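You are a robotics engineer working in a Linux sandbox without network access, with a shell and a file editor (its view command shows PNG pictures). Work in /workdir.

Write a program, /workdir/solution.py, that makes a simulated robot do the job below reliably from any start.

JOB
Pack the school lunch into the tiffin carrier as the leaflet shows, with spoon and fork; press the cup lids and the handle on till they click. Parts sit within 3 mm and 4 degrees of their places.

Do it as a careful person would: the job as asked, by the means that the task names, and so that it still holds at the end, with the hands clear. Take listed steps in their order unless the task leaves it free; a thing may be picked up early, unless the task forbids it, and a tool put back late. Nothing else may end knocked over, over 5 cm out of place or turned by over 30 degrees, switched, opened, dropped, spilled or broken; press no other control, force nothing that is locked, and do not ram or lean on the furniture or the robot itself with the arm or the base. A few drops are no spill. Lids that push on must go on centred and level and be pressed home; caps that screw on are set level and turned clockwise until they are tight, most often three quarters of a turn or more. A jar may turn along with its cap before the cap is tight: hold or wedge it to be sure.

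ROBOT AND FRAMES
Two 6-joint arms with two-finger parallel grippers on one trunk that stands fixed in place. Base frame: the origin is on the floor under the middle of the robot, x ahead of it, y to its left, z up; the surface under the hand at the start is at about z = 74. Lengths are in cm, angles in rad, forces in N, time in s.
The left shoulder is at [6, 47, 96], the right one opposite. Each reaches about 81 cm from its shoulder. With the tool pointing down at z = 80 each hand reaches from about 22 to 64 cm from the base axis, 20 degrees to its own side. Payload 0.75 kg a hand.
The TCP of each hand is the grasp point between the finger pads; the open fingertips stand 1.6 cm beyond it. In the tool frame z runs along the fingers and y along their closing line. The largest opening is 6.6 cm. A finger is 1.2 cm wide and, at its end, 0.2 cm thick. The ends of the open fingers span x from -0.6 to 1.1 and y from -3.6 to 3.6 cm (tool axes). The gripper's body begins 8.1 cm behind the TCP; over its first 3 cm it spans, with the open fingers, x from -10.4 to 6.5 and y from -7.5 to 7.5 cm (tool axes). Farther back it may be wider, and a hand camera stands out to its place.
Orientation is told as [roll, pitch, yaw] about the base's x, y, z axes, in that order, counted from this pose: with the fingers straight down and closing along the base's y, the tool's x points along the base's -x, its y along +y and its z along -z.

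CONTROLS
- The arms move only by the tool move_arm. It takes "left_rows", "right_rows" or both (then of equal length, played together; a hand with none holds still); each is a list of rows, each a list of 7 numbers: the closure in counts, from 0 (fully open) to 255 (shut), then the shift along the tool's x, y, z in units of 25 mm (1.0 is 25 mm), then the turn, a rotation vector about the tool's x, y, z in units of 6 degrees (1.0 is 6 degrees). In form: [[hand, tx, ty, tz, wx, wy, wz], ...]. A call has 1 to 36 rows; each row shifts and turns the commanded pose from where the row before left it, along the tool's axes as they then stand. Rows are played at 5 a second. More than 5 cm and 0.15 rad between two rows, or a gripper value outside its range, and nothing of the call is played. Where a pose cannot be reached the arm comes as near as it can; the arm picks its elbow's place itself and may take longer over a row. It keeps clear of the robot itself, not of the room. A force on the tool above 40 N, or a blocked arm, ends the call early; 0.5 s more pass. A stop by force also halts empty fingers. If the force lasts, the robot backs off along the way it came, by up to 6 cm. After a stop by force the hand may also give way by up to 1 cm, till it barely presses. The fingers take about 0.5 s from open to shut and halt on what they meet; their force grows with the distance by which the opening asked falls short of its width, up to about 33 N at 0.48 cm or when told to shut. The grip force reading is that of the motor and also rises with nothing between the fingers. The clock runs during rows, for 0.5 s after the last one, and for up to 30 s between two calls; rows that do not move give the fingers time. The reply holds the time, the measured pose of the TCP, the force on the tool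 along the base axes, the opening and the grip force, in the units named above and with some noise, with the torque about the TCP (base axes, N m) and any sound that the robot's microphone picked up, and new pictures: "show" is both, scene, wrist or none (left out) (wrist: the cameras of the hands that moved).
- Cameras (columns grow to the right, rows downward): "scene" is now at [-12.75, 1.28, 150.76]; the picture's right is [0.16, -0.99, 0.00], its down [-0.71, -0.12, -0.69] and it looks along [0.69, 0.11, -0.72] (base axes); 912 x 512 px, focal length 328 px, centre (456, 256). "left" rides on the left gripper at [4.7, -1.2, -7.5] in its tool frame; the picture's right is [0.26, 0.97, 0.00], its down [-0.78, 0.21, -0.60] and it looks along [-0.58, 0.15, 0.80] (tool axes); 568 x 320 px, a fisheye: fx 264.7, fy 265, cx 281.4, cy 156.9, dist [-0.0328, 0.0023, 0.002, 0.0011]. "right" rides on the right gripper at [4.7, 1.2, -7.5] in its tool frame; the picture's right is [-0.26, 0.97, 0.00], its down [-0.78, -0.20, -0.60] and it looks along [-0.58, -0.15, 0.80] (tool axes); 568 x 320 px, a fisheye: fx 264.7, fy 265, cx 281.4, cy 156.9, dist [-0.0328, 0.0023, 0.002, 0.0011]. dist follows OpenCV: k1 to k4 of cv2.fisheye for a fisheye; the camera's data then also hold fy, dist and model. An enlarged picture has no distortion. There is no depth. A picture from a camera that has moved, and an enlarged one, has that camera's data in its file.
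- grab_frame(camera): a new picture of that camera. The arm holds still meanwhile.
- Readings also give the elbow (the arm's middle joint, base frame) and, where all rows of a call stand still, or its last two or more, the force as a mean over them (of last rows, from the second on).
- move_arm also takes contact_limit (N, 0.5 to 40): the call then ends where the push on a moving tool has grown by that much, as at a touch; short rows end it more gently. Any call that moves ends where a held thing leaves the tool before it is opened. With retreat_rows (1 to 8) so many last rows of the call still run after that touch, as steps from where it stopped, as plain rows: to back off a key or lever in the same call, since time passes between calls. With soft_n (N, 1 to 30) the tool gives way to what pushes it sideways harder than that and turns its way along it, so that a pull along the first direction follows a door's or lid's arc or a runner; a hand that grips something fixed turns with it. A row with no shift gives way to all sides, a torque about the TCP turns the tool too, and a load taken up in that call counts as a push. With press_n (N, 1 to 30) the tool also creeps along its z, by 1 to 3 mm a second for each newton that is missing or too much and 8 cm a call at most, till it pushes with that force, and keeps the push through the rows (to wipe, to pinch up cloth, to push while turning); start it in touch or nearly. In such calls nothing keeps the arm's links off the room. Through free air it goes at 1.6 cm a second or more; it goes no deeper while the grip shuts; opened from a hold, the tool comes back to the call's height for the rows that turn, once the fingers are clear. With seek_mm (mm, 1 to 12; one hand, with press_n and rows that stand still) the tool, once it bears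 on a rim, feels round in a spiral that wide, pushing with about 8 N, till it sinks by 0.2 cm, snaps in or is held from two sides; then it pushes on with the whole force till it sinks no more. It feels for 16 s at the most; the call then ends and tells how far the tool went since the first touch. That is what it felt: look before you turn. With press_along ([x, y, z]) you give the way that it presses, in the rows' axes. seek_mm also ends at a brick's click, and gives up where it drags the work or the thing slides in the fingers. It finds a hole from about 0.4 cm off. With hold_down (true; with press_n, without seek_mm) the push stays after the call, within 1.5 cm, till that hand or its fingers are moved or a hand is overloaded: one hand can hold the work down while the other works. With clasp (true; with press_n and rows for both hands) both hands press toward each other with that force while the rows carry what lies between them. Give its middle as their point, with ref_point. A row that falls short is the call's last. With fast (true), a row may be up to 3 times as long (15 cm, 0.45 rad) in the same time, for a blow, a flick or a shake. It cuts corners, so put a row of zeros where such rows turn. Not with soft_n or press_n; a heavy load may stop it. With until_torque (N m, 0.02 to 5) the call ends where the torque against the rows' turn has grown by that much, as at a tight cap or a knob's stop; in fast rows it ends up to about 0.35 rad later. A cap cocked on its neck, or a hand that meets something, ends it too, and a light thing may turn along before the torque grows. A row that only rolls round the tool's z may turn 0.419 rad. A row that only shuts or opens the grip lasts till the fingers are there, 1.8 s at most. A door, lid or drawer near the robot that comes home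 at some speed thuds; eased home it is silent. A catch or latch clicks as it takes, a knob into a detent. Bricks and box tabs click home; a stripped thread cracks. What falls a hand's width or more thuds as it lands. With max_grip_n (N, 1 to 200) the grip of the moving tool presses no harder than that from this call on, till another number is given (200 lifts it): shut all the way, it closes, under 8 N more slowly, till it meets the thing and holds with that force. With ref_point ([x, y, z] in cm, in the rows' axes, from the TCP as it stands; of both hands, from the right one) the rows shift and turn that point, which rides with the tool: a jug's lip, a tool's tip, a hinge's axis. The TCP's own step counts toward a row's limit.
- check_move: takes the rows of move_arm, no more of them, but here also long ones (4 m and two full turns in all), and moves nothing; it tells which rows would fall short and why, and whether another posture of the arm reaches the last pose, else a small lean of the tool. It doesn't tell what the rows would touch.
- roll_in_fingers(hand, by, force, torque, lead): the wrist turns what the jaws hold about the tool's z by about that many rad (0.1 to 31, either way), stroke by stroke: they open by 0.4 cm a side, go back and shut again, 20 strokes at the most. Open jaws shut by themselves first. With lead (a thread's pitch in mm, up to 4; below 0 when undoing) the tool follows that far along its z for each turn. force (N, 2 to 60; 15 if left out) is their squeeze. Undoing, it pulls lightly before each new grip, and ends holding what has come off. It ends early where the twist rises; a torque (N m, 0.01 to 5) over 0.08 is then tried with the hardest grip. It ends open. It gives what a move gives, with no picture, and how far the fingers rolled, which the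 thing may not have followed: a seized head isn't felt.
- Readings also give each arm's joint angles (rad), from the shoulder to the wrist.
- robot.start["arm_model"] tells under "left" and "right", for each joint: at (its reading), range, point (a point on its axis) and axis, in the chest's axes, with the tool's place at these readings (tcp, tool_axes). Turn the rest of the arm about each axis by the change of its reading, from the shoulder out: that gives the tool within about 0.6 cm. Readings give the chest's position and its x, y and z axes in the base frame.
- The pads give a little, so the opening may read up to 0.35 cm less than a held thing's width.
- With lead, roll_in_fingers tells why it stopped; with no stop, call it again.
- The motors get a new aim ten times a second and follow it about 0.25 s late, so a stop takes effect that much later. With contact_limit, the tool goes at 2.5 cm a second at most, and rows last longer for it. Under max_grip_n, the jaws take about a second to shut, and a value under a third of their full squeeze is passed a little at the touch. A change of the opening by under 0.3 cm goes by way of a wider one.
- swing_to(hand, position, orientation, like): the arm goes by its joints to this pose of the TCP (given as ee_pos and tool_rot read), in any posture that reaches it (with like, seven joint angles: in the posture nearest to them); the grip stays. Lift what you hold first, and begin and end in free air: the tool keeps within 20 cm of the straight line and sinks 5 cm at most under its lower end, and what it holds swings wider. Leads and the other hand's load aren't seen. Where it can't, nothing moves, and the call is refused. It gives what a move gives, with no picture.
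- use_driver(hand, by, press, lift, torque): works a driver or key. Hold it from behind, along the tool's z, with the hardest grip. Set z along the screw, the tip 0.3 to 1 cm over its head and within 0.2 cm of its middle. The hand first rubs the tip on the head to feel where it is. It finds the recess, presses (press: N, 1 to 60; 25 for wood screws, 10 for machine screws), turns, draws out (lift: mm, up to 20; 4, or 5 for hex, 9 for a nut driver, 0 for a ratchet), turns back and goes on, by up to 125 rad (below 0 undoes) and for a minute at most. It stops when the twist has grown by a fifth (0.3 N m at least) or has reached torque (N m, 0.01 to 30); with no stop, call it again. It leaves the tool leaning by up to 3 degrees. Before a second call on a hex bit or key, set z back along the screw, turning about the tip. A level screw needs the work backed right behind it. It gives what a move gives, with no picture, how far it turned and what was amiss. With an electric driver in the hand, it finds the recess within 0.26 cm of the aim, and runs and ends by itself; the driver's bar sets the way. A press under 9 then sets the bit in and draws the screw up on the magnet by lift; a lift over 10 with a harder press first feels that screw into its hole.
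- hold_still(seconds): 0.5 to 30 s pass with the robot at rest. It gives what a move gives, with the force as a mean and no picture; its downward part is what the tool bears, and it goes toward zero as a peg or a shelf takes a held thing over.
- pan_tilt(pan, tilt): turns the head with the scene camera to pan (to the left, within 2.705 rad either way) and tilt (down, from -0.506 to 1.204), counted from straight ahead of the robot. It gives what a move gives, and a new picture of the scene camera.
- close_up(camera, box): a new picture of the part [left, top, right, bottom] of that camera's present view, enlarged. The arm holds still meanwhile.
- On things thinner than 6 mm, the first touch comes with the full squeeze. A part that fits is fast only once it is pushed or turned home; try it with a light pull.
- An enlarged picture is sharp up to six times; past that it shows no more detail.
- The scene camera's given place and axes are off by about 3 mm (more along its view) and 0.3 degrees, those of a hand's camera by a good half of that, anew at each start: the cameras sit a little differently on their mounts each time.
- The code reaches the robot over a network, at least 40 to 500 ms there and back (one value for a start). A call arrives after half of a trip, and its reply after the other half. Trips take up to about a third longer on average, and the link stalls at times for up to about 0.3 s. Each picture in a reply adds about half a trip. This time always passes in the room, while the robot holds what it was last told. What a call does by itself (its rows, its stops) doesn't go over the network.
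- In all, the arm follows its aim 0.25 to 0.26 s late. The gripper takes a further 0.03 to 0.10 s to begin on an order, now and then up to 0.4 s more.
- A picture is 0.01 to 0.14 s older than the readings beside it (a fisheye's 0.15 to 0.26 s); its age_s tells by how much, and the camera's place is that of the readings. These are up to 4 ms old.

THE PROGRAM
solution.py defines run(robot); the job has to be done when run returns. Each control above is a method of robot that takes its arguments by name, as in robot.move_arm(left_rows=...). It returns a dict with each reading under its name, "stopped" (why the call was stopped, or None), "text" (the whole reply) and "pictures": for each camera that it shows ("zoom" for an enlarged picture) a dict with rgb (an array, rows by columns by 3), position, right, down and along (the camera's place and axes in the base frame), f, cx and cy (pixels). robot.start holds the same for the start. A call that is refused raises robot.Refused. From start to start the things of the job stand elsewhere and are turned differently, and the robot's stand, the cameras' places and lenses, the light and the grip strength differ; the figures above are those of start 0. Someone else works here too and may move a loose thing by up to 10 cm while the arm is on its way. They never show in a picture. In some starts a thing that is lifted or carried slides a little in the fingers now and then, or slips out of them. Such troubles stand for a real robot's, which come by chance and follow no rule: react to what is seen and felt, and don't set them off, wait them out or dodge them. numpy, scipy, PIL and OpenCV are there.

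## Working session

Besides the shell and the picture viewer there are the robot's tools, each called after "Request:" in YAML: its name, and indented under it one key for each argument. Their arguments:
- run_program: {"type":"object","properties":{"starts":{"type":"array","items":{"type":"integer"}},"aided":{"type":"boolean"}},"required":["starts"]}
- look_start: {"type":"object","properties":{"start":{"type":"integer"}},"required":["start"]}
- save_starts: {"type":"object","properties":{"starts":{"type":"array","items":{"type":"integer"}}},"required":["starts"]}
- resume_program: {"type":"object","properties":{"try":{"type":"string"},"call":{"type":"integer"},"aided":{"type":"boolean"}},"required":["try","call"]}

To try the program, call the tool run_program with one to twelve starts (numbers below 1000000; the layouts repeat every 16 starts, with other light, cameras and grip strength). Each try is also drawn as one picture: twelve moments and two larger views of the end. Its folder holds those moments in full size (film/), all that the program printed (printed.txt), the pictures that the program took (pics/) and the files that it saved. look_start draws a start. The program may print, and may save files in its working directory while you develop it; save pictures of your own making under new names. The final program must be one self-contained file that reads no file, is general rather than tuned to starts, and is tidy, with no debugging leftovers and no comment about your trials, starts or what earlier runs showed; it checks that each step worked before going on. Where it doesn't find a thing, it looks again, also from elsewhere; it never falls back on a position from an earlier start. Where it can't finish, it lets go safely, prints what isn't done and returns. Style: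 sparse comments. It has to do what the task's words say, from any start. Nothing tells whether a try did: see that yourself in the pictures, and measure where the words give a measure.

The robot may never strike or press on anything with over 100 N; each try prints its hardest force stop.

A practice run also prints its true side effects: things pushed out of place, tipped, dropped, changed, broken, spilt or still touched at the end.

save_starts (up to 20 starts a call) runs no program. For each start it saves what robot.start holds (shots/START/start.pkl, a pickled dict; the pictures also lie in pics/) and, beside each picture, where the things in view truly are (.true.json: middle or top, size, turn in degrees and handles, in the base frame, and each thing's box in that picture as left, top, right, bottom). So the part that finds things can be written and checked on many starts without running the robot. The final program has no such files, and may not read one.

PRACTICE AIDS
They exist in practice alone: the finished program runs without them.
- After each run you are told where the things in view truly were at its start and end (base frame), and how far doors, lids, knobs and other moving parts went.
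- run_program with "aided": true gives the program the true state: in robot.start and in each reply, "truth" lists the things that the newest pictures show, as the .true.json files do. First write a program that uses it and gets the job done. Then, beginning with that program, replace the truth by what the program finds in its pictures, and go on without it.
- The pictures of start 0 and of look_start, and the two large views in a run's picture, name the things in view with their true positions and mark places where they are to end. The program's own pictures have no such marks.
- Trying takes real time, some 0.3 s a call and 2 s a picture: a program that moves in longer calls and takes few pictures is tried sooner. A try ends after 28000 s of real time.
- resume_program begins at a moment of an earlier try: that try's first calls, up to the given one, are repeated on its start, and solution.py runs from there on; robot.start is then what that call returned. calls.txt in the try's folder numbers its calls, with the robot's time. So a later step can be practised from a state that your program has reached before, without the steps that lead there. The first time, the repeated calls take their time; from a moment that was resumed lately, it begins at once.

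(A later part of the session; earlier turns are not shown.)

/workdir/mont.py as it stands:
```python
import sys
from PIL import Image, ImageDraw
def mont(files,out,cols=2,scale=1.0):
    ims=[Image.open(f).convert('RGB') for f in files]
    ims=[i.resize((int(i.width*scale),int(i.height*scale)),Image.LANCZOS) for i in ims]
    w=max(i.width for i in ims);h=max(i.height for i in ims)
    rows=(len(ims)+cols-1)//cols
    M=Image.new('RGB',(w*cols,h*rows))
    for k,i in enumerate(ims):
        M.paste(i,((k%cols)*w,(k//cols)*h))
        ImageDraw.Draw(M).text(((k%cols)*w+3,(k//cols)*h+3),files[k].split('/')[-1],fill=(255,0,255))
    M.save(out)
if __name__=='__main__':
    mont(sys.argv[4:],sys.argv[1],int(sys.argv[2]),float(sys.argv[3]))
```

```bash
cd /workdir; ls runs/036_start122/pics | tail -32 | tr '\n' ' '; ls runs/036_start114/pics | tail -8 | tr '\n' ' '; cat src/f_world.py
```

```text
128_zoom.json 128_zoom.png 131_zoom.json 131_zoom.png 132_zoom.json 132_zoom.png 135_left.json 135_left.png 138_left.json 138_left.png 140_left.json 140_left.png 142_left.json 142_left.png 145_left.json 145_left.png 147_left.json 147_left.png 149_left.json 149_left.png 152_left.json 152_left.png 155_right.json 155_right.png 158_right.json 158_right.png 160_right.json 160_right.png 162_right.json 162_right.png 164_zoom.json 164_zoom.png 568_zoom.json 568_zoom.png 577_zoom.json 577_zoom.png 579_zoom.json 579_zoom.png 580_zoom.json 580_zoom.png 

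# ---------------------------------------------------------------- the table

MIDDLE = np.array([47.0, 21.0, TABLE + 3])
SLOTS = shift(0, 3.2, 0.6), shift(0, -3.2, 0.6)
POCKETS = shift(-POCKET, 0, 8.5), shift(POCKET, 0, 8.5)
ON_RIM = 0.2, 0.25
TINS = "noodle tin", "plain tin", "divided tin"


class World:
    """What is known of the table, and the ways to look at it."""

    def __init__(self, link, arms):
        self.link, self.arms = link, arms
        self.head = Camera([0.35, 0.35, 0.6, 0.006, 0.006, 0.006])
        self.things, self.clutter, self.wall = [], np.zeros((0, 3)), np.inf
        self.snags = []
        self.whole = None

    def all(self, *kinds):
        return [thing for thing in self.things if thing.kind in kinds]

    def frame(self):
        return self.all("frame")[0]

    def loads(self):
        for arm in self.arms:
            if arm.load:
                arm.load.pose = arm.pose() @ arm.grip
        return [arm.load for arm in self.arms if arm.load]

    def riders(self, thing):
        """What stands in the frame, or in the cutlery stand."""
        reach = {"frame": POCKET + 0.5, "stand": 4.2}.get(thing.kind, 0)
        return [other for other in self.things if other is not thing and apart(other.pose, thing.pose) < reach
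                and other.pose[2, 3] > TABLE + 0.25 and other not in self.loads()]

    def scene_view(self, picture):
        view = View(picture, self.head, camera_pose(picture))
        view.blockers = [(solid, inv(view.pose) @ pose) for arm in self.arms for solid, pose in arm.body()]
        return view

    def turn_head(self, pan=0.3, tilt=0.8):
        self.whole = self.scene_view(self.link.call("pan_tilt", pan=pan, tilt=tilt)["pictures"]["scene"])
        self.wall = left_edge(self.whole)

    def map_room(self):
        self.whole.update()
        self.wall = left_edge(self.whole) + 0.2
        self.clutter = clutter(self.whole, self.things, self.wall)

    def scene(self, focus=MIDDLE, zoom=2.2):
        half = self.whole.size / 2 / zoom
        middle = np.clip(self.whole.project(focus), half, self.whole.size - half)
        corners = [int(v) for v in np.r_[middle - half, middle + half]]
        return self.scene_view(self.link.call("close_up", camera="scene", box=corners)["pictures"]["zoom"])

    def hand(self, arm, calibrated=True):
        picture = straightened(self.link.call("grab_frame", camera=arm.side)["pictures"][arm.side])
        q, fingers = arm.read_joints(), [(arm.solid(pieces=3), inv(arm.eye()))]
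        if calibrated:
            return View(picture, Camera([0.1] * 3 + [0.003] * 3, arm.gain), arm.camera(q, arm.errors), fingers)
        return View(picture, arm, q, fingers)

    def close_views(self, arm, thing):
        return [self.hand(arm), self.scene(thing.middle(), 5)]

    def fit(self, arm, views, groups, reach=0.3):
        """Fits things to a hand's picture (the first) and others, and learns from it where that hand is."""
        before = views[0].pose
        adjust(views, groups, self.things, [views[0].owner], reach)
        arm.nudge = views[0].pose @ inv(before) @ arm.nudge
        if arm.load:
            arm.grip = inv(arm.pose()) @ arm.load.pose

    def standing(self, thing, slide=0.3):
        """The thing, with all that it carries, as it may move in a fit."""
        if thing.kind == "frame":
            return Loose([thing], [slide, slide, 0, 0, 0, 0.15 * slide], riders=self.riders(thing))
        if thing.packed:
            return Loose([thing], [slide, slide, 0, 0, 0, 0.2 * slide * bool(thing.shape.turns)])
        for stand, offset in itertools.product(self.all("stand"), SLOTS):
            slot = stand.pose @ offset
            if thing.kind in CUTLERY and apart(slot, thing.pose) < 2 and lean_of(thing.pose) < 0.5:
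                return slotted(thing, slot)
        return resting(thing, slide, thing.kind in FOOD and self.bed(thing))

    def bed(self, food):
        """How high above the table food lies, and the doubt about that; None where it isn't known what it lies on."""
        height, tin = food.pose[2, 3] - TABLE, self.open_tin()
        if height > 1.2:
            floor = tin.pose[2, 3] + tin.shape.floor - TABLE if tin else np.inf
            return (floor, 0.06) if abs(height - floor) < 0.5 else None
        for tray in self.all("tray"):
            inside = min(TRAY - np.abs(apply(inv(tray.pose), food.pose[:3, 3])[:2]))
            return (0.38, 0.08) if inside > 1.8 else (0, 0.05) if inside < -1.8 else ON_RIM

    def survey(self, views):
        """Looks for the things that are not known yet."""
        for kind in COUNTS:
            if self.lacking(kind):
                self.things += (self.with_cutlery(views, find(views, kind, self.things, self.wall, 4, 0.25)) if kind == "stand"
                                else find(views, kind, self.things, self.wall, self.lacking(kind), 0.38))

    def lacking(self, kind):
        return COUNTS[kind] - len(self.all(kind))

    def with_cutlery(self, views, stands):
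        """The likeliest stand with the spoon and the fork in their slots; nothing if no stand holds any."""
        others, best = [thing for thing in self.things if thing.kind not in (*CUTLERY, "stand")], (0.12, [])
        for stand, slots in itertools.product(stands, (SLOTS, SLOTS[::-1])):
            pair = [Thing(kind, stand.pose @ offset) for kind, offset in zip(CUTLERY, slots)]
            groups = [slotted(piece, piece.pose) for piece in pair]
            adjust(views, groups, [stand, *others], reach=0.5)
            heads = [edge_share(views, piece, [*others, *pair], lambda marks: marks[:, 2] > 9) for piece in pair]
            best = max(best, (stand.score * np.mean(heads + [group.support for group in groups]), [stand, *pair]), key=first)
        return best[1]

    def sort_cutlery(self, views):
        """Tells which slot of the stand holds the spoon and which the fork."""
        found = self.with_cutlery(views, self.all("stand"))
        if found:
            self.things = [thing for thing in self.things if thing.kind not in CUTLERY] + found[1:]

    def refresh(self, arm, views):
        """Fits all things that stand about anew, and looks for those that are gone; tells whether any has moved."""
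        carried = self.loads() + self.riders(self.frame())
        groups = [self.standing(thing) for thing in self.things if thing not in carried]
        self.fit(arm, views, groups)
        gone = []
        for group in groups:
            thing = group.things[0]
            if group.shows() and still_there(views, group, self.things):
                thing.lost = False
            else:
                group.undo()
                if group.shows() and thing.kind not in CUTLERY and not thing.lost:
                    thing.lost = True
                    gone.append((thing, thing.pose))
        return any([self.find_again(thing, views) and apart(thing.pose, was) > 0.5 for thing, was in gone])

    def open_tin(self):
        tins = [tin for tin in self.all(*TINS, "lid") if tin.packed]
        top = max(tins, key=lambda tin: tin.pose[2, 3], default=None)
        return top if top and top.kind != "lid" else None

    def tray_rise(self, point):
        return shift(z=0.38 * any((np.abs(apply(inv(tray.pose), point)[:2]) < TRAY).all() for tray in self.all("tray")))

    def find_slotted(self, views, lost, known):
        """The matches for a spoon or fork in the stand or in a pocket of the frame."""
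        slots = [stand.pose @ offset for stand in self.all("stand") for offset in SLOTS]
        slots += [self.frame().pose @ offset for offset in POCKETS]
        pieces = [Thing(lost.kind, slot) for slot in slots if apart(slot, lost.pose) < 3]
        for piece in pieces:
            group = slotted(piece, piece.pose)
            adjust(views, [group], known, reach=0.5)
            piece.score = likeness(views, group, known)
        return [piece for piece in pieces if piece.score > 0.45]

    def find_again(self, thing, views):
        """Looks for a lost thing on the table and in the open tin."""
        riders, home, tin = self.riders(thing), thing.pose, self.open_tin()
        known = [other for other in self.things if not other.lost and other is not thing and other not in riders]
        if thing.kind == "frame" and riders:
            matches = find_stack(views, thing, riders)
        elif thing.kind in CUTLERY:
            matches = self.find_slotted(views, thing, known)
        else:
            matches = [match for match in find(views, thing.kind, known, self.wall, 3, 0.45)
                       if apart(match.pose, home) < 20 or match.score > 0.7]
            if tin and thing.shape.radius < 3 and apart(home, tin.pose) < 16:
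                spots = [spot for spot in itertools.product(np.arange(-3.75, 4, 1.5), repeat=2) if np.hypot(*spot) < 4.5]
                for rise in (0, 1.5, 3.0):
                    seeds = [tin.pose @ shift(*spot, tin.shape.floor + rise) for spot in spots]
                    seeds = [seed for seed in seeds if patch_share(views, thing.kind, seed, known) > 0.2]
                    for match in find(views, thing.kind, known, self.wall, 4, 0.45, seeds):
                        match.score -= 0.15 * abs(match.pose[2, 3] - tin.pose[2, 3] - tin.shape.floor)
                        matches += [match] * bool(match.score > 0.35 and apart(match.pose, tin.pose) < 6.2 - thing.shape.radius)
        if thing.kind in LIES and not any(match.score > 0.7 or thing.kind in CUTLERY for match in matches):
            matches += find_lying(views, thing, known, self.tray_rise)
        if not matches:
            return False
        found = max(matches, key=lambda match: match.score).pose
        back = yaw_of(home) - yaw_of(found)
        found = found @ turn(2, back - thing.shape.askew(back))
        thing.pose, thing.lost = found, False
        if thing.kind in FOOD:
            adjust(views, [self.standing(thing)], known, reach=0.15)
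        for rider in riders:
            rider.pose = found @ inv(home) @ rider.pose
        return True
```

```bash
cd /workdir; ls runs/036_start122/pics | grep png | sed -n '50,75p' | tr '\n' ' '; R=runs/036_start122/pics; python3 mont.py /tmp/m.png 3 0.7 $(ls $R/*.png | awk -F/ '{n=substr($NF,1,3)+0; if(n>=113&&n<=132)print}') runs/036_start114/pics/579_zoom.png runs/036_start114/pics/580_zoom.png; cat src/b_shapes.py
```

```text
140_left.png 142_left.png 145_left.png 147_left.png 149_left.png 152_left.png 155_right.png 158_right.png 160_right.png 162_right.png 164_zoom.png 

# ---------------------------------------------------------------- shapes

TIP = 1.6
FULL_GAP = 6.6
POST = 6.25
SHOULDER = 18.3
POCKET = 7.6
CAP_SEAT = 2.2
DIVIDER = 3.0
TRAY = 10.8, 7.0
# How a thing's inside differs from its outside in Lab colour; zeros stand for any difference.
ANY, DARK = (0, 0, 0), (-1, 0, 0)
TEAL, BROWN, YELLOW = (0, -1.2, -0.6), (-0.2, 1.4, 0.2), (0, 0, 1)


def box(x0, x1, y0, y1, z0, z1):
    return np.array(list(itertools.product((x0, x1), (y0, y1), (z0, z1))), float)


def ring(r, z, n=16, wide=None):
    a = (np.arange(n) + 0.5) * 2 * np.pi / n
    return np.column_stack([r * np.cos(a), (wide or r) * np.sin(a), np.full(n, float(z))])


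def segment(a, b, step):
    n = max(2, int(np.linalg.norm(np.subtract(b, a)) / step))
    return np.linspace(a, b, 2 * n + 1)[1::2]


class Solid:
    """Convex pieces, each given by its corners."""

    def __init__(self, pieces):
        faces = [np.unique(ConvexHull(piece).equations.round(4), axis=0) for piece in pieces]
        most = max(map(len, faces))
        self.planes = np.array([np.resize(f, (most, 4)) for f in faces], np.float32)
        self.corners = np.vstack(pieces)

    def heights(self, points):
        return self.planes[..., :3] @ np.asarray(points, np.float32).T + self.planes[..., 3:]

    def distance(self, points):
        return self.heights(points).max(1).min(0)

    def hides(self, points, eye, grown):
        a, b = self.heights([eye]) - grown, self.heights(points) - grown
        cross = a / np.where(np.abs(a - b) < 1e-6, 1e-6, a - b)
        enter = np.where(a > 0, np.where(b < 0, cross, 2), 0).max(1)
        leave = np.where((a <= 0) & (b > 0), cross, 1).min(1)
        return (enter < leave).any(0)


class Shape:
    """A part: convex pieces, dots on its surface, and the edges and round skins that show in pictures."""

    def __init__(self, radius, height, turns, weight=0.3, floor=0.0):
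        self.radius, self.height, self.turns, self.weight, self.floor = radius, height, turns, weight, floor
        self.pieces = []
        self.dots = np.zeros((0, 3))
        self.edges = np.zeros((0, 12))
        self.skins = np.zeros((0, 9))

    def fill(self, corners, dots):
        self.pieces.append(corners)
        self.dots = np.vstack([self.dots, dots])

    def edge(self, points, along, out, tone):
        self.edges = np.vstack([self.edges, np.hstack(np.broadcast_arrays(points, unit(along), out, tone))])

    def skin(self, points, normals, tone):
        self.skins = np.vstack([self.skins, np.hstack(np.broadcast_arrays(points, unit(normals), tone))])

    def circle(self, r, z, tone=ANY, wide=None):
        points = ring(r, z, int(24 + 10 * r), wide)
        self.edge(points, np.roll(points, -1, 0) - np.roll(points, 1, 0), points * [1, 1, 0], tone)

    def line(self, *corners, step=0.4):
        for a, b in zip(corners, corners[1:]):
            self.edge(segment(a, b, step), np.subtract(b, a), UP, ANY)

    def oblong(self, x0, x1, y0, y1, z, step=0.25):
        self.line((x0, y0, z), (x1, y0, z), (x1, y1, z), (x0, y1, z), (x0, y0, z), step=step)

    def block(self, *bounds, marked=(), step=0.5):
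        corners = box(*bounds)
        pairs = [(a, b) for a, b in itertools.combinations(corners, 2) if (a != b).sum() == 1]
        self.fill(corners, np.vstack([corners] + [segment(a, b, 0.6) for a, b in pairs]))
        for a, b in pairs:
            if np.argmax(a != b) in marked:
                self.line(a, b, step=step)

    def drum(self, r, z0, z1, tone=None, at=np.eye(4)):
        levels = np.linspace(z0, z1, int((z1 - z0) / 1.2) + 2)
        dots = [ring(r, z, int(8 + r * (18 if z == z1 else 7))) for z in levels] + [ring(r / 2, z1, 12)]
        self.fill(apply(at, np.vstack([ring(r, z0), ring(r, z1)])), apply(at, np.vstack(dots)))
        if tone:
            points = np.vstack([ring(r, z, 90) for z in segment(z0 + 0.15, z1 - 0.15, 0.35)])
            self.skin(apply(at, points), points * [1, 1, 0] @ at[:3, :3].T, tone)

    def rod(self, r, half, bevel, tone, at):
        """A drum with bevelled ends."""
        self.drum(r, bevel - half, half - bevel, tone, at)
        self.pieces[-1] = np.vstack([self.pieces[-1], *(apply(at, ring(r - bevel, z)) for z in (-half, half))])
        for side, tilt in itertools.product((-1, 1), np.arange(0.04, np.pi / 2, 0.08)):
            rim = ring(r, side * (half - bevel), 40) if tilt < np.pi / 4 else ring(r - bevel, side * half, 40)
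            self.skin(apply(at, rim), ring(np.cos(tilt), side * np.sin(tilt), 40) @ at[:3, :3].T, tone)

    def ball(self, size, z, tone):
        def sphere(n):
            height, angle = np.linspace(-1, 1, 2 * n + 1)[1::2], np.arange(n) * 2.39996
            across = np.sqrt(1 - height ** 2)
            return np.column_stack([across * np.cos(angle), across * np.sin(angle), height])
        self.fill(sphere(20) * size + UP * z, sphere(90) * size + UP * z)
        self.skin(sphere(1500) * size + UP * z, sphere(1500) / size, tone)

    def wall(self, r, z0, z1):
        self.drum(r, z0, z1)
        self.pieces.pop()
        self.dots = self.dots[:-12]
        rim = ring(r, 0)
        for pair in zip(rim, np.roll(rim, 1, 0)):
            self.pieces.append(np.array([p * k + UP * z for p in pair for k in (0.972, 1) for z in (z0, z1)]))

    def take_in(self, other, pose):
        """Adds the pieces and edges of another part, which stands at this pose."""
        self.pieces = self.pieces + [apply(pose, piece) for piece in other.pieces]
        edges = other.edges
        self.edge(apply(pose, edges[:, :3]), edges[:, 3:6] @ pose[:3, :3].T, edges[:, 6:9] @ pose[:3, :3].T, edges[:, 9:])
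        self.finish()

    def askew(self, yaw):
        """How far this yaw is from the nearest at which the part looks as it does unturned."""
        return wrap(yaw, 2 * np.pi / self.turns) if self.turns else 0.0

    def finish(self):
        self.solid = Solid(self.pieces)
        self.corners = self.solid.corners[ConvexHull(self.solid.corners).vertices]
        self.hull = Solid([self.corners])
        return self


def tin_shape(turns, floor):
    tin = Shape(5.85, 5.6, turns, 1.3 * floor, floor)
    tin.wall(5.85, 0.6, 5.6)
    tin.drum(5.6, 0, floor)
    tin.circle(5.85, 5.6)
    tin.circle(5.7, 5.6)
    tin.circle(5.85, 0.6)
    return tin


def cup_shape():
    cup = Shape(2.2, 3.1, 0)
    cup.wall(2.2, 0, 3.1)
    cup.drum(2.1, 0, 2.6)
    cup.circle(2.2, 3.1)
    cup.circle(2.08, 3.1)
    return cup


def cap_shape(z):
    cap = Shape(2.5, z + 1.3, 0)
    cap.drum(2.5, z, z + 1.3, TEAL)
    cap.circle(2.5, z, TEAL)
    cap.circle(2.48, z + 1.25, TEAL)
    return cap


def cutlery_shape():
    piece = Shape(1.4, 13.0, 2)
    piece.block(-0.125, 0.125, -0.55, 0.55, 0, 8.8, marked=(2,), step=0.3)
    return piece


def make_shapes():
    frame = Shape(8.2, 19.7, 2, 1.0)
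    frame.wall(5.85, 0, 0.9)
    frame.circle(5.85, 0.9)
    frame.circle(5.55, 0.9)
    for side in (-1, 1):
        u, p = side * POST, side * POCKET
        frame.block(u - 0.15, u + 0.15, -0.9, 0.9, 0, SHOULDER, marked=(2,), step=0.8)
        frame.block(u - 0.15, u + 0.15, -0.475, 0.475, SHOULDER, 19.7, marked=(2,), step=0.25)
        for face, (y0, y1, z) in itertools.product((u - 0.15, u + 0.15), ((-0.9, -0.5, SHOULDER), (0.5, 0.9, SHOULDER), (-0.45, 0.45, 19.7))):
            frame.line((face, y0, z), (face, y1, z), step=0.12)
        frame.block(p - 0.55, p + 0.55, -0.95, 0.95, 8.3, 13.5, marked=(2,), step=0.6)
        frame.oblong(p - 0.55, p + 0.55, -0.95, 0.95, 13.5)
        frame.oblong(p - 0.25, p + 0.25, -0.69, 0.69, 13.5)

    divided = tin_shape(4, 0.8)
    divided.block(-5.6, 5.6, -0.06, 0.06, 0.8, DIVIDER)
    divided.block(-0.06, 0.06, -5.6, 5.6, 0.8, DIVIDER)
    for side in (-0.06, 0.06):
        divided.line((-5.5, side, DIVIDER), (5.5, side, DIVIDER))
        divided.line((side, -5.5, DIVIDER), (side, 5.5, DIVIDER))
    crest = segment((-5.6, 0, DIVIDER), (5.6, 0, DIVIDER), 0.12)
    divided.dots = np.vstack([divided.dots, crest, crest[:, [1, 0, 2]]])

    lid = Shape(5.85, 2.8, 0, 0.8)
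    lid.drum(5.85, 0, 0.9)
    lid.drum(3.0, 0.9, 1.3)
    lid.drum(1.3, 1.3, 2.8)
    lid.circle(5.85, 0.6)
    lid.circle(5.84, 0.9)
    lid.circle(1.28, 2.8)

    egg = Shape(2.55, 1.9, 2)
    egg.fill(np.vstack([ring(2.55, 1.9, 12, 2.05), ring(1.3, 0.2, 12, 1.05)]),
             np.vstack([ring(2.55, 1.9, 50, 2.05), ring(2.1, 0.9, 20, 1.7), ring(1.2, 1.9, 8)]))
    egg.circle(2.55, 1.9, wide=2.05)
    egg.circle(1.27, 1.92, YELLOW)

    fritter = Shape(1.75, 2.9, 0)
    fritter.ball(np.array([1.7, 1.7, 1.44]), 1.45, BROWN)

    closed = cap_shape(CAP_SEAT)
    closed.drum(2.2, 0, CAP_SEAT)

    handle = Shape(7.0, 4.8, 2)
    handle.block(-6.9, 6.9, -1.3, 1.3, 0, 0.48)
    handle.oblong(-6.9, 6.9, -1.3, 1.3, 0.48, step=0.35)
    handle.rod(0.79, 3.2, 0.19, DARK, shift(z=4.03) @ turn(1, np.pi / 2))
    for side in (-1, 1):
        handle.oblong(side * POST - 0.275, side * POST + 0.275, -0.64, 0.64, 0.48, step=0.15)
        handle.block(side * 4.4 - 0.25, side * 4.4 + 0.25, -0.25, 0.25, 0.4, 4.1)

    spoon = cutlery_shape()
    spoon.ball(np.array([0.25, 1.4, 2.1]), 10.9, ANY)
    spoon.skins = spoon.skins[np.abs(spoon.skins[:, 3]) < 0.95]

    fork = cutlery_shape()
    fork.block(-0.125, 0.125, -1.1, 1.1, 9.6, 13.0, marked=(2,), step=0.3)

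    stand = Shape(6.0, 3.6, 2)
    stand.block(-2.5, 2.5, -5.5, 5.5, 0, 3.6, marked=(0, 1))

    tray = Shape(12.0, 0.9, 2)
    for side in (-1, 1):
        tray.block(-9.8, 9.8, side * 6.7 - 0.25, side * 6.7 + 0.25, 0, 0.8)
        tray.block(side * 10.5 - 0.25, side * 10.5 + 0.25, -6.0, 6.0, 0, 0.8)
        tray.line((-8.5, side * 6.97, 0.7), (8.5, side * 6.97, 0.7))
        tray.line((side * 10.8, -4.8, 0.7), (side * 10.8, 4.8, 0.7))

    shapes = {"frame": frame, "noodle tin": tin_shape(0, 2.8), "plain tin": tin_shape(0, 0.8), "divided tin": divided,
              "lid": lid, "egg": egg, "fritter": fritter, "stew cup": cup_shape(), "sauce cup": cup_shape(),
              "cup lid": cap_shape(0), "closed cup": closed, "handle": handle, "spoon": spoon, "fork": fork, "stand": stand, "tray": tray}
    return {kind: shape.finish() for kind, shape in shapes.items()}


SHAPES = make_shapes()


@functools.lru_cache(None)
def hand_solid(sign, gap, pieces=None):
    """The two fingers, then the gripper's body, cameras and wrist, in the tool frame."""
    finger = np.vstack([box(-0.35, 0.9, 0, 0.2, TIP, TIP), box(-2.5, 2.55, 0.35, 2.7, -3.7, -3.7),
                        box(-3.0, 3.0, 0.45, 2.8, -5.1, -5.1), box(-2.2, 2.2, 0.45, 2.8, -7.4, -7.4)]) + [0, gap / 2, 0]
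    depth_camera = np.vstack([box(-11.2, -7.0, -2.4, 2.4, -9.4, -9.4), box(-11.3, -5.8, -2.4, 2.4, -11.5, -11.5),
                              box(-10.5, -5.8, -2.4, 2.4, -13.4, -13.4)])
    rail = np.vstack([box(-2.2, 2.2, -7.5, 7.5, -10.2, -7.4), box(-3.7, 3.2, -2.5, 2.5, -10.2, -7.9)])
    return Solid([finger, finger * [1, -1, 1], rail,
                  box(3.0, 6.5, sign * 1.2 - 1, sign * 1.2 + 1, -9.3, -7.0), depth_camera,
                  box(-7.0, 2.0, -2.3, 2.3, -13.6, -10.0), box(-3.0, 3.0, -2.8, 2.8, -22.0, -13.6)][:pieces])


UPPER_ARM = Solid([box(-9.5, 4.5, -5, 5, -31, 4.5)])
FOREARM = Solid([box(-4, 4, -4, 4, -31, 3), box(-4, 4, -6, 6, -33, -19)])
LIMB_DOTS = np.vstack([ring(4.5, z, 8) for z in range(-30, 3, 3)])


class Thing:
    def __init__(self, kind, pose):
        self.kind, self.pose = kind, pose
        self.shape = SHAPES[kind]
        self.packed = self.lost = self.clicked = False
        self.score = 1.0

    def dots(self):
        return apply(self.pose, self.shape.dots)

    def middle(self):
        return self.pose[:3, 3] + self.pose[:3, 2] * self.shape.height / 2

    def lies(self):
        return lean_of(self.pose) > 1
```

View /tmp/m.png

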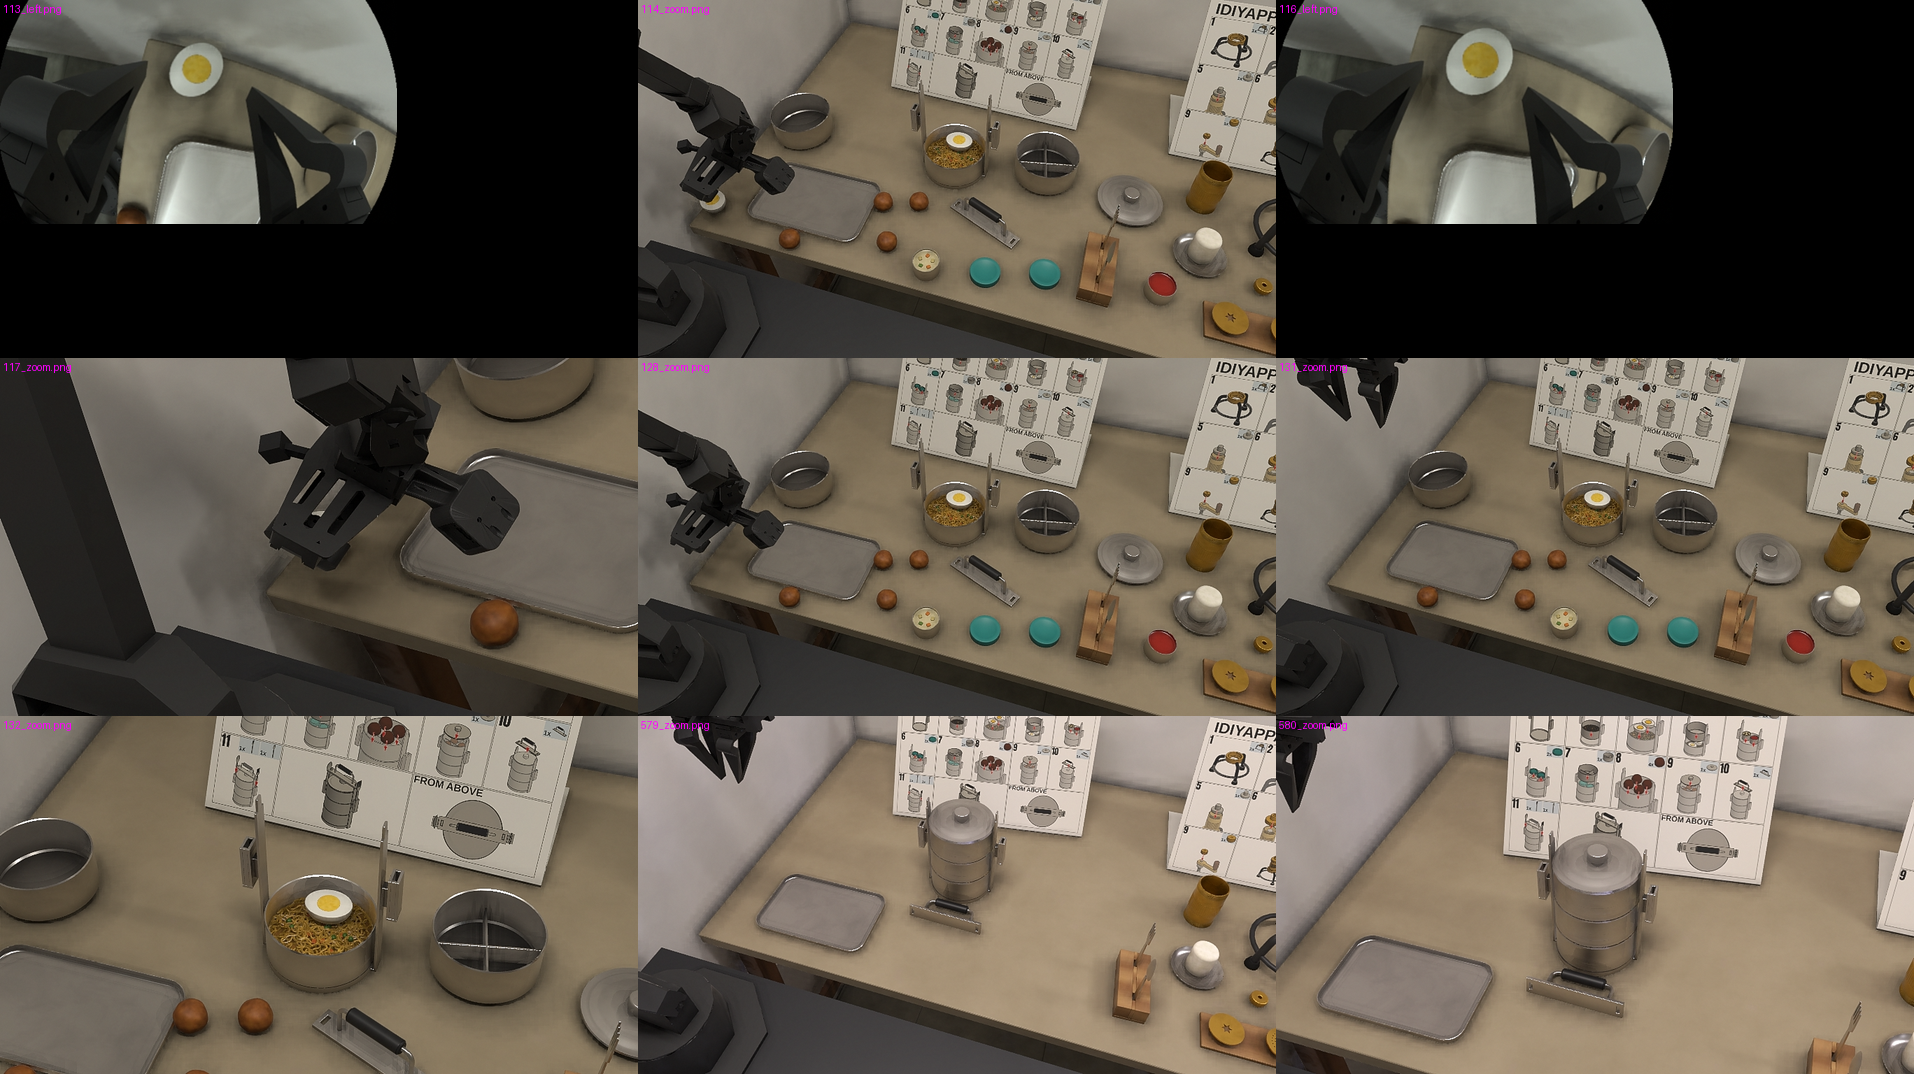

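```bash
cd /workdir; head -c 1200 dev/t119.py; echo; grep -n "LIES" -A1 src/e_find.py | head -20; grep -l "LIES" dev/*.py; sed -n '395,427p' runs/036_start120/log.txt | cut -c1-200; cat src/e_find.py | sed -n '1,140p'
```

```text
# room along the commanded path of calls n0..n1, world as at a checkpoint
from lib import *
def trace(run,c,n0,n1,kinds=('frame',)):
    J=ck(run,c); W=J.world; a=J.left; log={e[0]:e for e in logof(run)}
    T=a.aim.copy(); out=[]
    for n in range(c+1,n1+1):
        e=log[n]
        if e[1]!='move_arm' or 'left_rows' not in e[2]: continue
        for r in e[2]['left_rows']:
            T=T@twist(np.array(r[1:])*np.repeat([2.5,np.radians(6)],3)); q=a.solve(T); q=q+a.sag(q)
            if n>=n0:
                S=Space(W,a,[t for t in W.things if t.kind not in kinds]); S.dots=S.dots[len(W.clutter):]
                out.append('%.1f'%S.room(q,e[3]['left_finger_gap']))
        out.append('|%d'%n)
    print(run,' '.join(out))
trace('034_start101',50,51,53); trace('034_start107',51,52,54); trace('033_start102',83,84,86,('frame','noodle tin'))

11:LIES = {"handle": shift(0, 2.4, 1.34) @ turn(0, 1.705), "spoon": shift(-6.5, 0, 0.125) @ turn(1, 1.56),
12-        "fork": shift(-6.5, 0, 0.125) @ turn(1, np.pi / 2)}
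--
172:            thing = Thing(lost.kind, flat(x, y) @ LIES[lost.kind])
173-            seeds.append((scan(views, thing, 4, 0.4, np.arange(0, 2 * np.pi, 0.14)), thing))
 435  613.2   settle True 1 [-0.14 0.00 -0.15 | -0.1 1.1 0.0]
 436  615.2   move z3.3 [0.39 0.03 0.08 | 0.1 -0.1 0.2] F [1.7, -1.2, 2.7]
 439  618.2   settle False 3 [0.02 0.01 -0.03 | 0.0 1.7 0.1]
 440  620.9   shut 3.37 6.4
 441  623.1   move z9.8 [0.05 0.04 0.07 | -0.2 0.0 -0.3] F [0.7, -0.3, -4.0]
 443  623.1   fit f0443 cam [-0.05 -0.16 0.10 | 0.1 -0.0 -0.0] fritter 0.72/82 [0.07 -0.10 0.12 | -0.0 -0.3 -0.0]
 443  623.1   grip off [-0.18 -0.00 -0.09 | 0.3 1.1 -0.1] gap 3.37
 443  623.1 PUT fritter [53.54 20.27 85.2 ] way 2.97 () 1.4
 446  630.9   fit f0446 cam [0.01 -0.03 0.05 | -0.2 0.0 -0.1] fritter 0.57/72 [-0.13 0.00 0.35 | 0.0 -0.1 0.0] frame 0.73/324 [0.05 0.02 -0.00 | -0.0 -0.0 0.1] divided tin 0.68/343 [0.00 0.00 0.00 | -
 447  632.5   move z19.8 [-0.00 -0.02 0.51 | -0.1 -0.4 0.0] F [10.0, -5.5, -0.8]
 448  633.5   settle True 1 [0.03 -0.03 0.25 | -0.1 -0.2 0.1]
 449  635.5   move z16.4 [0.04 0.05 -0.11 | -0.1 0.4 -0.1] F [1.5, -0.6, 3.3]
 449  635.5   settle True 0 [0.02 0.04 -0.12 | -0.1 0.4 -0.1]
 451  635.5   fit f0451 cam [-0.02 -0.03 0.05 | 0.0 -0.0 -0.1] fritter 0.51/67 [-0.03 -0.01 -0.05 | -0.0 0.1 -0.0] frame 0.77/231 [0.01 0.02 -0.00 | -0.0 -0.0 0.2] divided tin 0.77/293 [0.03 -0.02 0.0
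 452  637.0   move z15.6 [0.04 -0.07 0.14 | -0.1 -0.2 0.1] F [0.3, -1.8, 2.1]
 453  638.0   settle True 1 [-0.01 -0.01 0.08 | 0.1 -0.1 0.2]
 453  638.0   lower True (0, 0)
 455  641.0   move z18.8 [-0.00 -0.05 0.09 | 0.0 -0.2 -0.2] F [0.1, -0.4, -3.5]
 457  641.0   fit f0457 cam [-0.03 -0.03 -0.05 | 0.0 -0.0 0.0] frame 0.81/284 [0.03 -0.00 -0.00 | 0.0 -0.0 -0.1] divided tin 0.63/380 [-0.01 -0.03 0.00 | -0.0 0.0 0.4] fritter 0.58/93 [-0.21 -0.27 0.0
 457  641.0   error fritter [0.21 0.23 0.03] aside 0.31 h 0.03 lean 0.0 yaw 0.0
 457  641.0   error fritter [0.13 0.1  0.03] aside 0.17 h 0.03 lean 0.0 yaw 0.0
 457  641.0   error fritter [ 0.09 -0.02  0.03] aside 0.09 h 0.03 lean 0.0 yaw 0.0
 461  644.8   fit f0461 cam [-0.01 0.00 0.01 | 0.0 0.0 -0.1] frame 0.88/315 [-0.02 -0.02 0.00 | 0.0 -0.0 -0.2] divided tin 0.71/489 [0.00 -0.04 -0.00 | -0.0 0.0 -0.6] fritter 0.69/94 [0.03 0.01 0.06 |
 461  644.8   error fritter [0.18 0.25 0.06] aside 0.31 h 0.06 lean 0.0 yaw 0.0
 461  644.8   error fritter [0.09 0.07 0.05] aside 0.11 h 0.05 lean 0.0 yaw 0.0
 461  644.8   error fritter [ 0.06 -0.04  0.03] aside 0.07 h 0.03 lean 0.0 yaw 0.0
 461  644.8 PLACED fritter False try 1
 461  644.8 TRUTH frame [50.8, 22.1, 83.8] yaw 5.0 tilt 0.0 mine [51.14 22.34] 5.5 | divided tin [ 0.19 -0.12] z[10.4 16. ] yaw -180 tilt 0 | fritter [-2.03  2.08] z[11.2 14.1] yaw -122 tilt 0 | fritt
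 461  644.8 CHECKPOINT 461 done 11 cpu 58 12:05 MB 474
 461  644.8 TAKE left fritter [53.78 20.56 85.26] lean 22 w 3.3/3.6
 466  662.3   fit f0466 cam [0.00 0.07 0.07 | 0.0 -0.0 0.0]
 468  662.3   fit f0468 cam [-0.01 -0.06 -0.02 | 0.0 -0.0 -0.0] fritter 0.64/75 [0.08 -0.02 -0.04 | 0.0 0.0 -0.0]
 469  664.0   settle True 1 [0.06 -0.03 0.04 | 0.4 0.2 -0.0]


# ---------------------------------------------------------------- finding the things

AREA = 22.0, 76.0, -26.0, 70.0
COUNTS = {"frame": 1, "noodle tin": 1, "divided tin": 1, "plain tin": 1, "lid": 1, "stand": 1, "handle": 1, "egg": 2,
          "fritter": 4, "sauce cup": 1, "stew cup": 1, "cup lid": 2, "tray": 1}
FOOD = "egg", "fritter"
CUTLERY = "spoon", "fork"
# How things lie that have fallen over.
LIES = {"handle": shift(0, 2.4, 1.34) @ turn(0, 1.705), "spoon": shift(-6.5, 0, 0.125) @ turn(1, 1.56),
        "fork": shift(-6.5, 0, 0.125) @ turn(1, np.pi / 2)}
# A patch of colour on a thing: its name, height and half sizes.
PATCHES = {"fritter": ("fritter", 1.45, 1.4, 1.4), "egg": ("yolk", 1.9, 1.1, 1.1), "sauce cup": ("sauce", 2.8, 1.7, 1.7),
           "stew cup": ("stew", 2.8, 1.7, 1.7), "cup lid": ("teal", 1.2, 2.1, 2.1), "closed cup": ("teal", 3.7, 2.1, 2.1),
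           "noodle tin": ("noodle", 4.5, 3.5, 3.5), "handle": ("black", 4.0, 3.2, 0.6),
           "stand": ("wood", 3.0, 2.0, 5.0), "tray": ("steel", 0.3, 10.0, 6.3)}


def resting(thing, slide=0.3, bed=None):
    """A thing that stands on a bed, given by its likely height and the doubt about that; food may also lean."""
    height, lean = thing.pose[2, 3] - TABLE, 0.04 * (thing.kind == "egg")
    bed, rise = bed or ((height, 0.01) if thing.lies() else (height, 0.25) if height > 1.2
                        else (0.15, 0.25) if thing.kind in FOOD else (0, 0.03))
    likely = np.r_[0, 0, bed - height, np.cross(thing.pose[:3, 2], UP) * (lean_of(thing.pose) < 0.5)]
    spread = [slide, slide, rise, lean, lean, 0.3 * slide * bool(thing.shape.turns)]
    return Loose([thing], spread, shift(*thing.pose[:3, 3]), likely=likely)


def slotted(piece, slot):
    """A spoon or fork that stands in a slot, which sets its turn."""
    off = inv(piece.pose) @ slot
    off = off @ turn(2, piece.shape.askew(yaw_of(off)) - yaw_of(off))
    return Loose([piece], [0.15, 0.15, 0.05, 0.03, 0.05, 0.005], likely=untwist(off))


def seated(thing, entry):
    """A part that has been let go in its place."""
    rise, lean = (0.25, 0.04) if entry.guide else (0.06, 0.03 * (thing.kind == "egg"))
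    return Loose([thing], [0.3, 0.3, rise, lean, lean, 0.01 if thing.kind in CUTLERY else 0.1 * bool(thing.shape.turns)])


def colour_seeds(view, kind):
    name, z, length, width = PATCHES[kind]
    step = 0.2 if length < 4 else 0.4
    grid = np.stack(np.meshgrid(np.arange(*AREA[:2], step), np.arange(*AREA[2:], step), TABLE + z), -1)[:, :, 0]
    mask, table = (np.float32(view.pick(view.colour(colour) & view.filled, view.project(grid))) for colour in (name, "table"))
    mask, norm, count = (mask - table, np.inf, 1) if kind == "tray" else (mask, 2, COUNTS[kind] + 7)
    n = int((max(length, width) + 3) / step)
    x, y = np.meshgrid(*[np.arange(-n, n + 1) * step] * 2)
    yaws, fits = np.arange(0, np.pi, 0.2) if length != width else [0], []
    for yaw in yaws:
        u, v = x * np.cos(yaw) + y * np.sin(yaw), y * np.cos(yaw) - x * np.sin(yaw)
        inner, near, far = (np.linalg.norm([u / (length + k), v / (width + k)], norm, axis=0) < 1 for k in (0, 1, 2.5))
        fits.append(cv2.filter2D(mask, -1, inner / inner.sum() - (far & ~near) / (far & ~near).sum()))
    on_table = np.minimum(cv2.GaussianBlur(table, (0, 0), (3 + width) / step) / 0.35, 1)
    best = cv2.GaussianBlur(np.max(fits, axis=0), (0, 0), 1.5) * on_table
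    best[grid[..., 0] > AREA[1] - 2 * max(0, width - 2.5)] = 0
    top = (best == cv2.dilate(best, np.ones((int(3 / step) | 1,) * 2))) & (best > 0.2)
    seeds = sorted(zip(-best[top], map(tuple, grid[top]), np.argmax(fits, axis=0)[top]))[:count]
    return [flat(*point[:2], yaw=yaws[i]) for _, point, i in seeds]


def ring_seeds(view, kind):
    found = []
    for x, y in itertools.product(np.arange(AREA[0] + 7, AREA[1], 7.0), np.arange(AREA[2] + 5, AREA[3], 7.0)):
        thing = Thing("plain tin" if "tin" in kind else "lid", flat(x, y))
        found.append((scan([view], thing, 3.6, 0.4), thing.pose))
    return [pose for score, pose in sorted(found, key=lambda item: -item[0])[:9] if score > 0]


def colour_share(views, name, points, others=(), unseen=0.5):
    hits = np.concatenate([view.pick(view.colour(name), view.project(points[view.sees(points, others)])) for view in views])
    return hits.mean() if len(hits) > 4 else unseen


def patch_share(views, kind, pose, others):
    name, z, length, width = PATCHES[kind]
    return colour_share(views, name, apply(pose, np.vstack([ring(length * k, z, 16, width * k) for k in (0.45, 0.9)])), others)


def edge_share(views, thing, others, chosen):
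    hits = [np.zeros(0)]
    for view in views:
        marks = view.outline(thing, others)
        marks = marks[chosen(marks)]
        if len(marks):
            offsets, strength = view.peaks(*view.normals(thing.pose, marks)[1:], marks[:, 9:], 3)
            hits.append(((strength > 0.3) & (np.abs(offsets) < 1.5)).any(1))
    return np.concatenate(hits).sum() / (sum(map(len, hits)) + 1)


def likeness(views, group, others=()):
    """How well a fitted thing's edges and colours agree with the pictures, from 0 to 1."""
    thing = group.things[0]
    others = [other for other in others if other is not thing]
    score = 0.5 + group.support / 2 if thing.kind == "tray" else group.support * min(1, group.count / 25)
    length, width = thing.shape.corners.max(0)[:2] + 1
    around = apply(thing.pose, ring(length, 0, 40, width) * (1.15 if thing.kind == "tray" else 1))
    if thing.lies():
        around = thing.middle() * [1, 1, 0] + ring(9, TABLE, 40)
        score *= min(1, 0.3 + colour_share(views, "table", around, [thing, *others]) / 0.6)
    if thing.kind in CUTLERY:
        score *= min(1, edge_share(views, thing, others, lambda marks: marks[:, 2] > 9) / 0.6)
        score *= 1 - 0.6 * thing.lies() * colour_share(views, "table", apply(thing.pose, segment(UP, UP * 10.5, 0.3)), others)
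    elif thing.kind not in FOOD and thing.pose[2, 3] < TABLE + 0.3:
        score *= min(1, 0.3 + colour_share(views, "table", around, [thing, *others]) / 0.6)
    if thing.kind in PATCHES:
        score *= min(1, patch_share(views, thing.kind, thing.pose, others) / (0.35 if thing.kind in ("stew cup", "tray") else 0.6))
    elif "tin" in thing.kind:
        score *= 1 - patch_share(views, "noodle tin", thing.pose, others)
    if thing.kind == "egg":
        score *= min(1, 0.3 + colour_share(views, "white", apply(thing.pose, ring(2.1, 1.9, 24, 1.7)), others) / 0.5)
    if thing.kind == "stew cup":
        wall = apply(thing.pose, np.vstack([ring(2.3, z, 24) for z in (1.0, 1.7, 2.4)]))
        score *= 1 - 0.7 * colour_share(views, "bright", wall, [thing, *others], 0)
    if thing.kind == "divided tin":
        score *= min(1, edge_share(views, thing, others, lambda marks: np.isclose(marks[:, 2], DIVIDER)) / 0.6)
    return score


def still_there(views, group, others):
    """Whether a known thing's edges show where it is expected, or else its edges and colours together."""
    return group.support > (0.3 if group.things[0].kind in ("stand", "tray") else 0.55) or likeness(views, group, others) > 0.33


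def overlap(a, b):
    if "tray" in (a.kind, b.kind) and a.kind != b.kind or apart(a.pose, b.pose) > a.shape.radius + b.shape.radius:
        return False
    if a.pose[2, 3] > TABLE + 2 and (b.shape.radius > 5 or abs(a.pose[2, 3] - b.pose[2, 3]) > 1):
        return False
    return any((one.shape.hull.distance(apply(inv(one.pose), other.dots())) < -0.35).mean() > 0.04
               for one, other in ((a, b), (b, a))) or apart(a.pose, b.pose) < 1.5


def in_line(views, a, b):
    """Whether two things of one kind show at the same spot in all pictures."""
    return a.kind == b.kind and all(np.linalg.norm(np.cross(unit(a.middle() - view.eye), b.middle() - view.eye)) < 1.2 for view in views)
```

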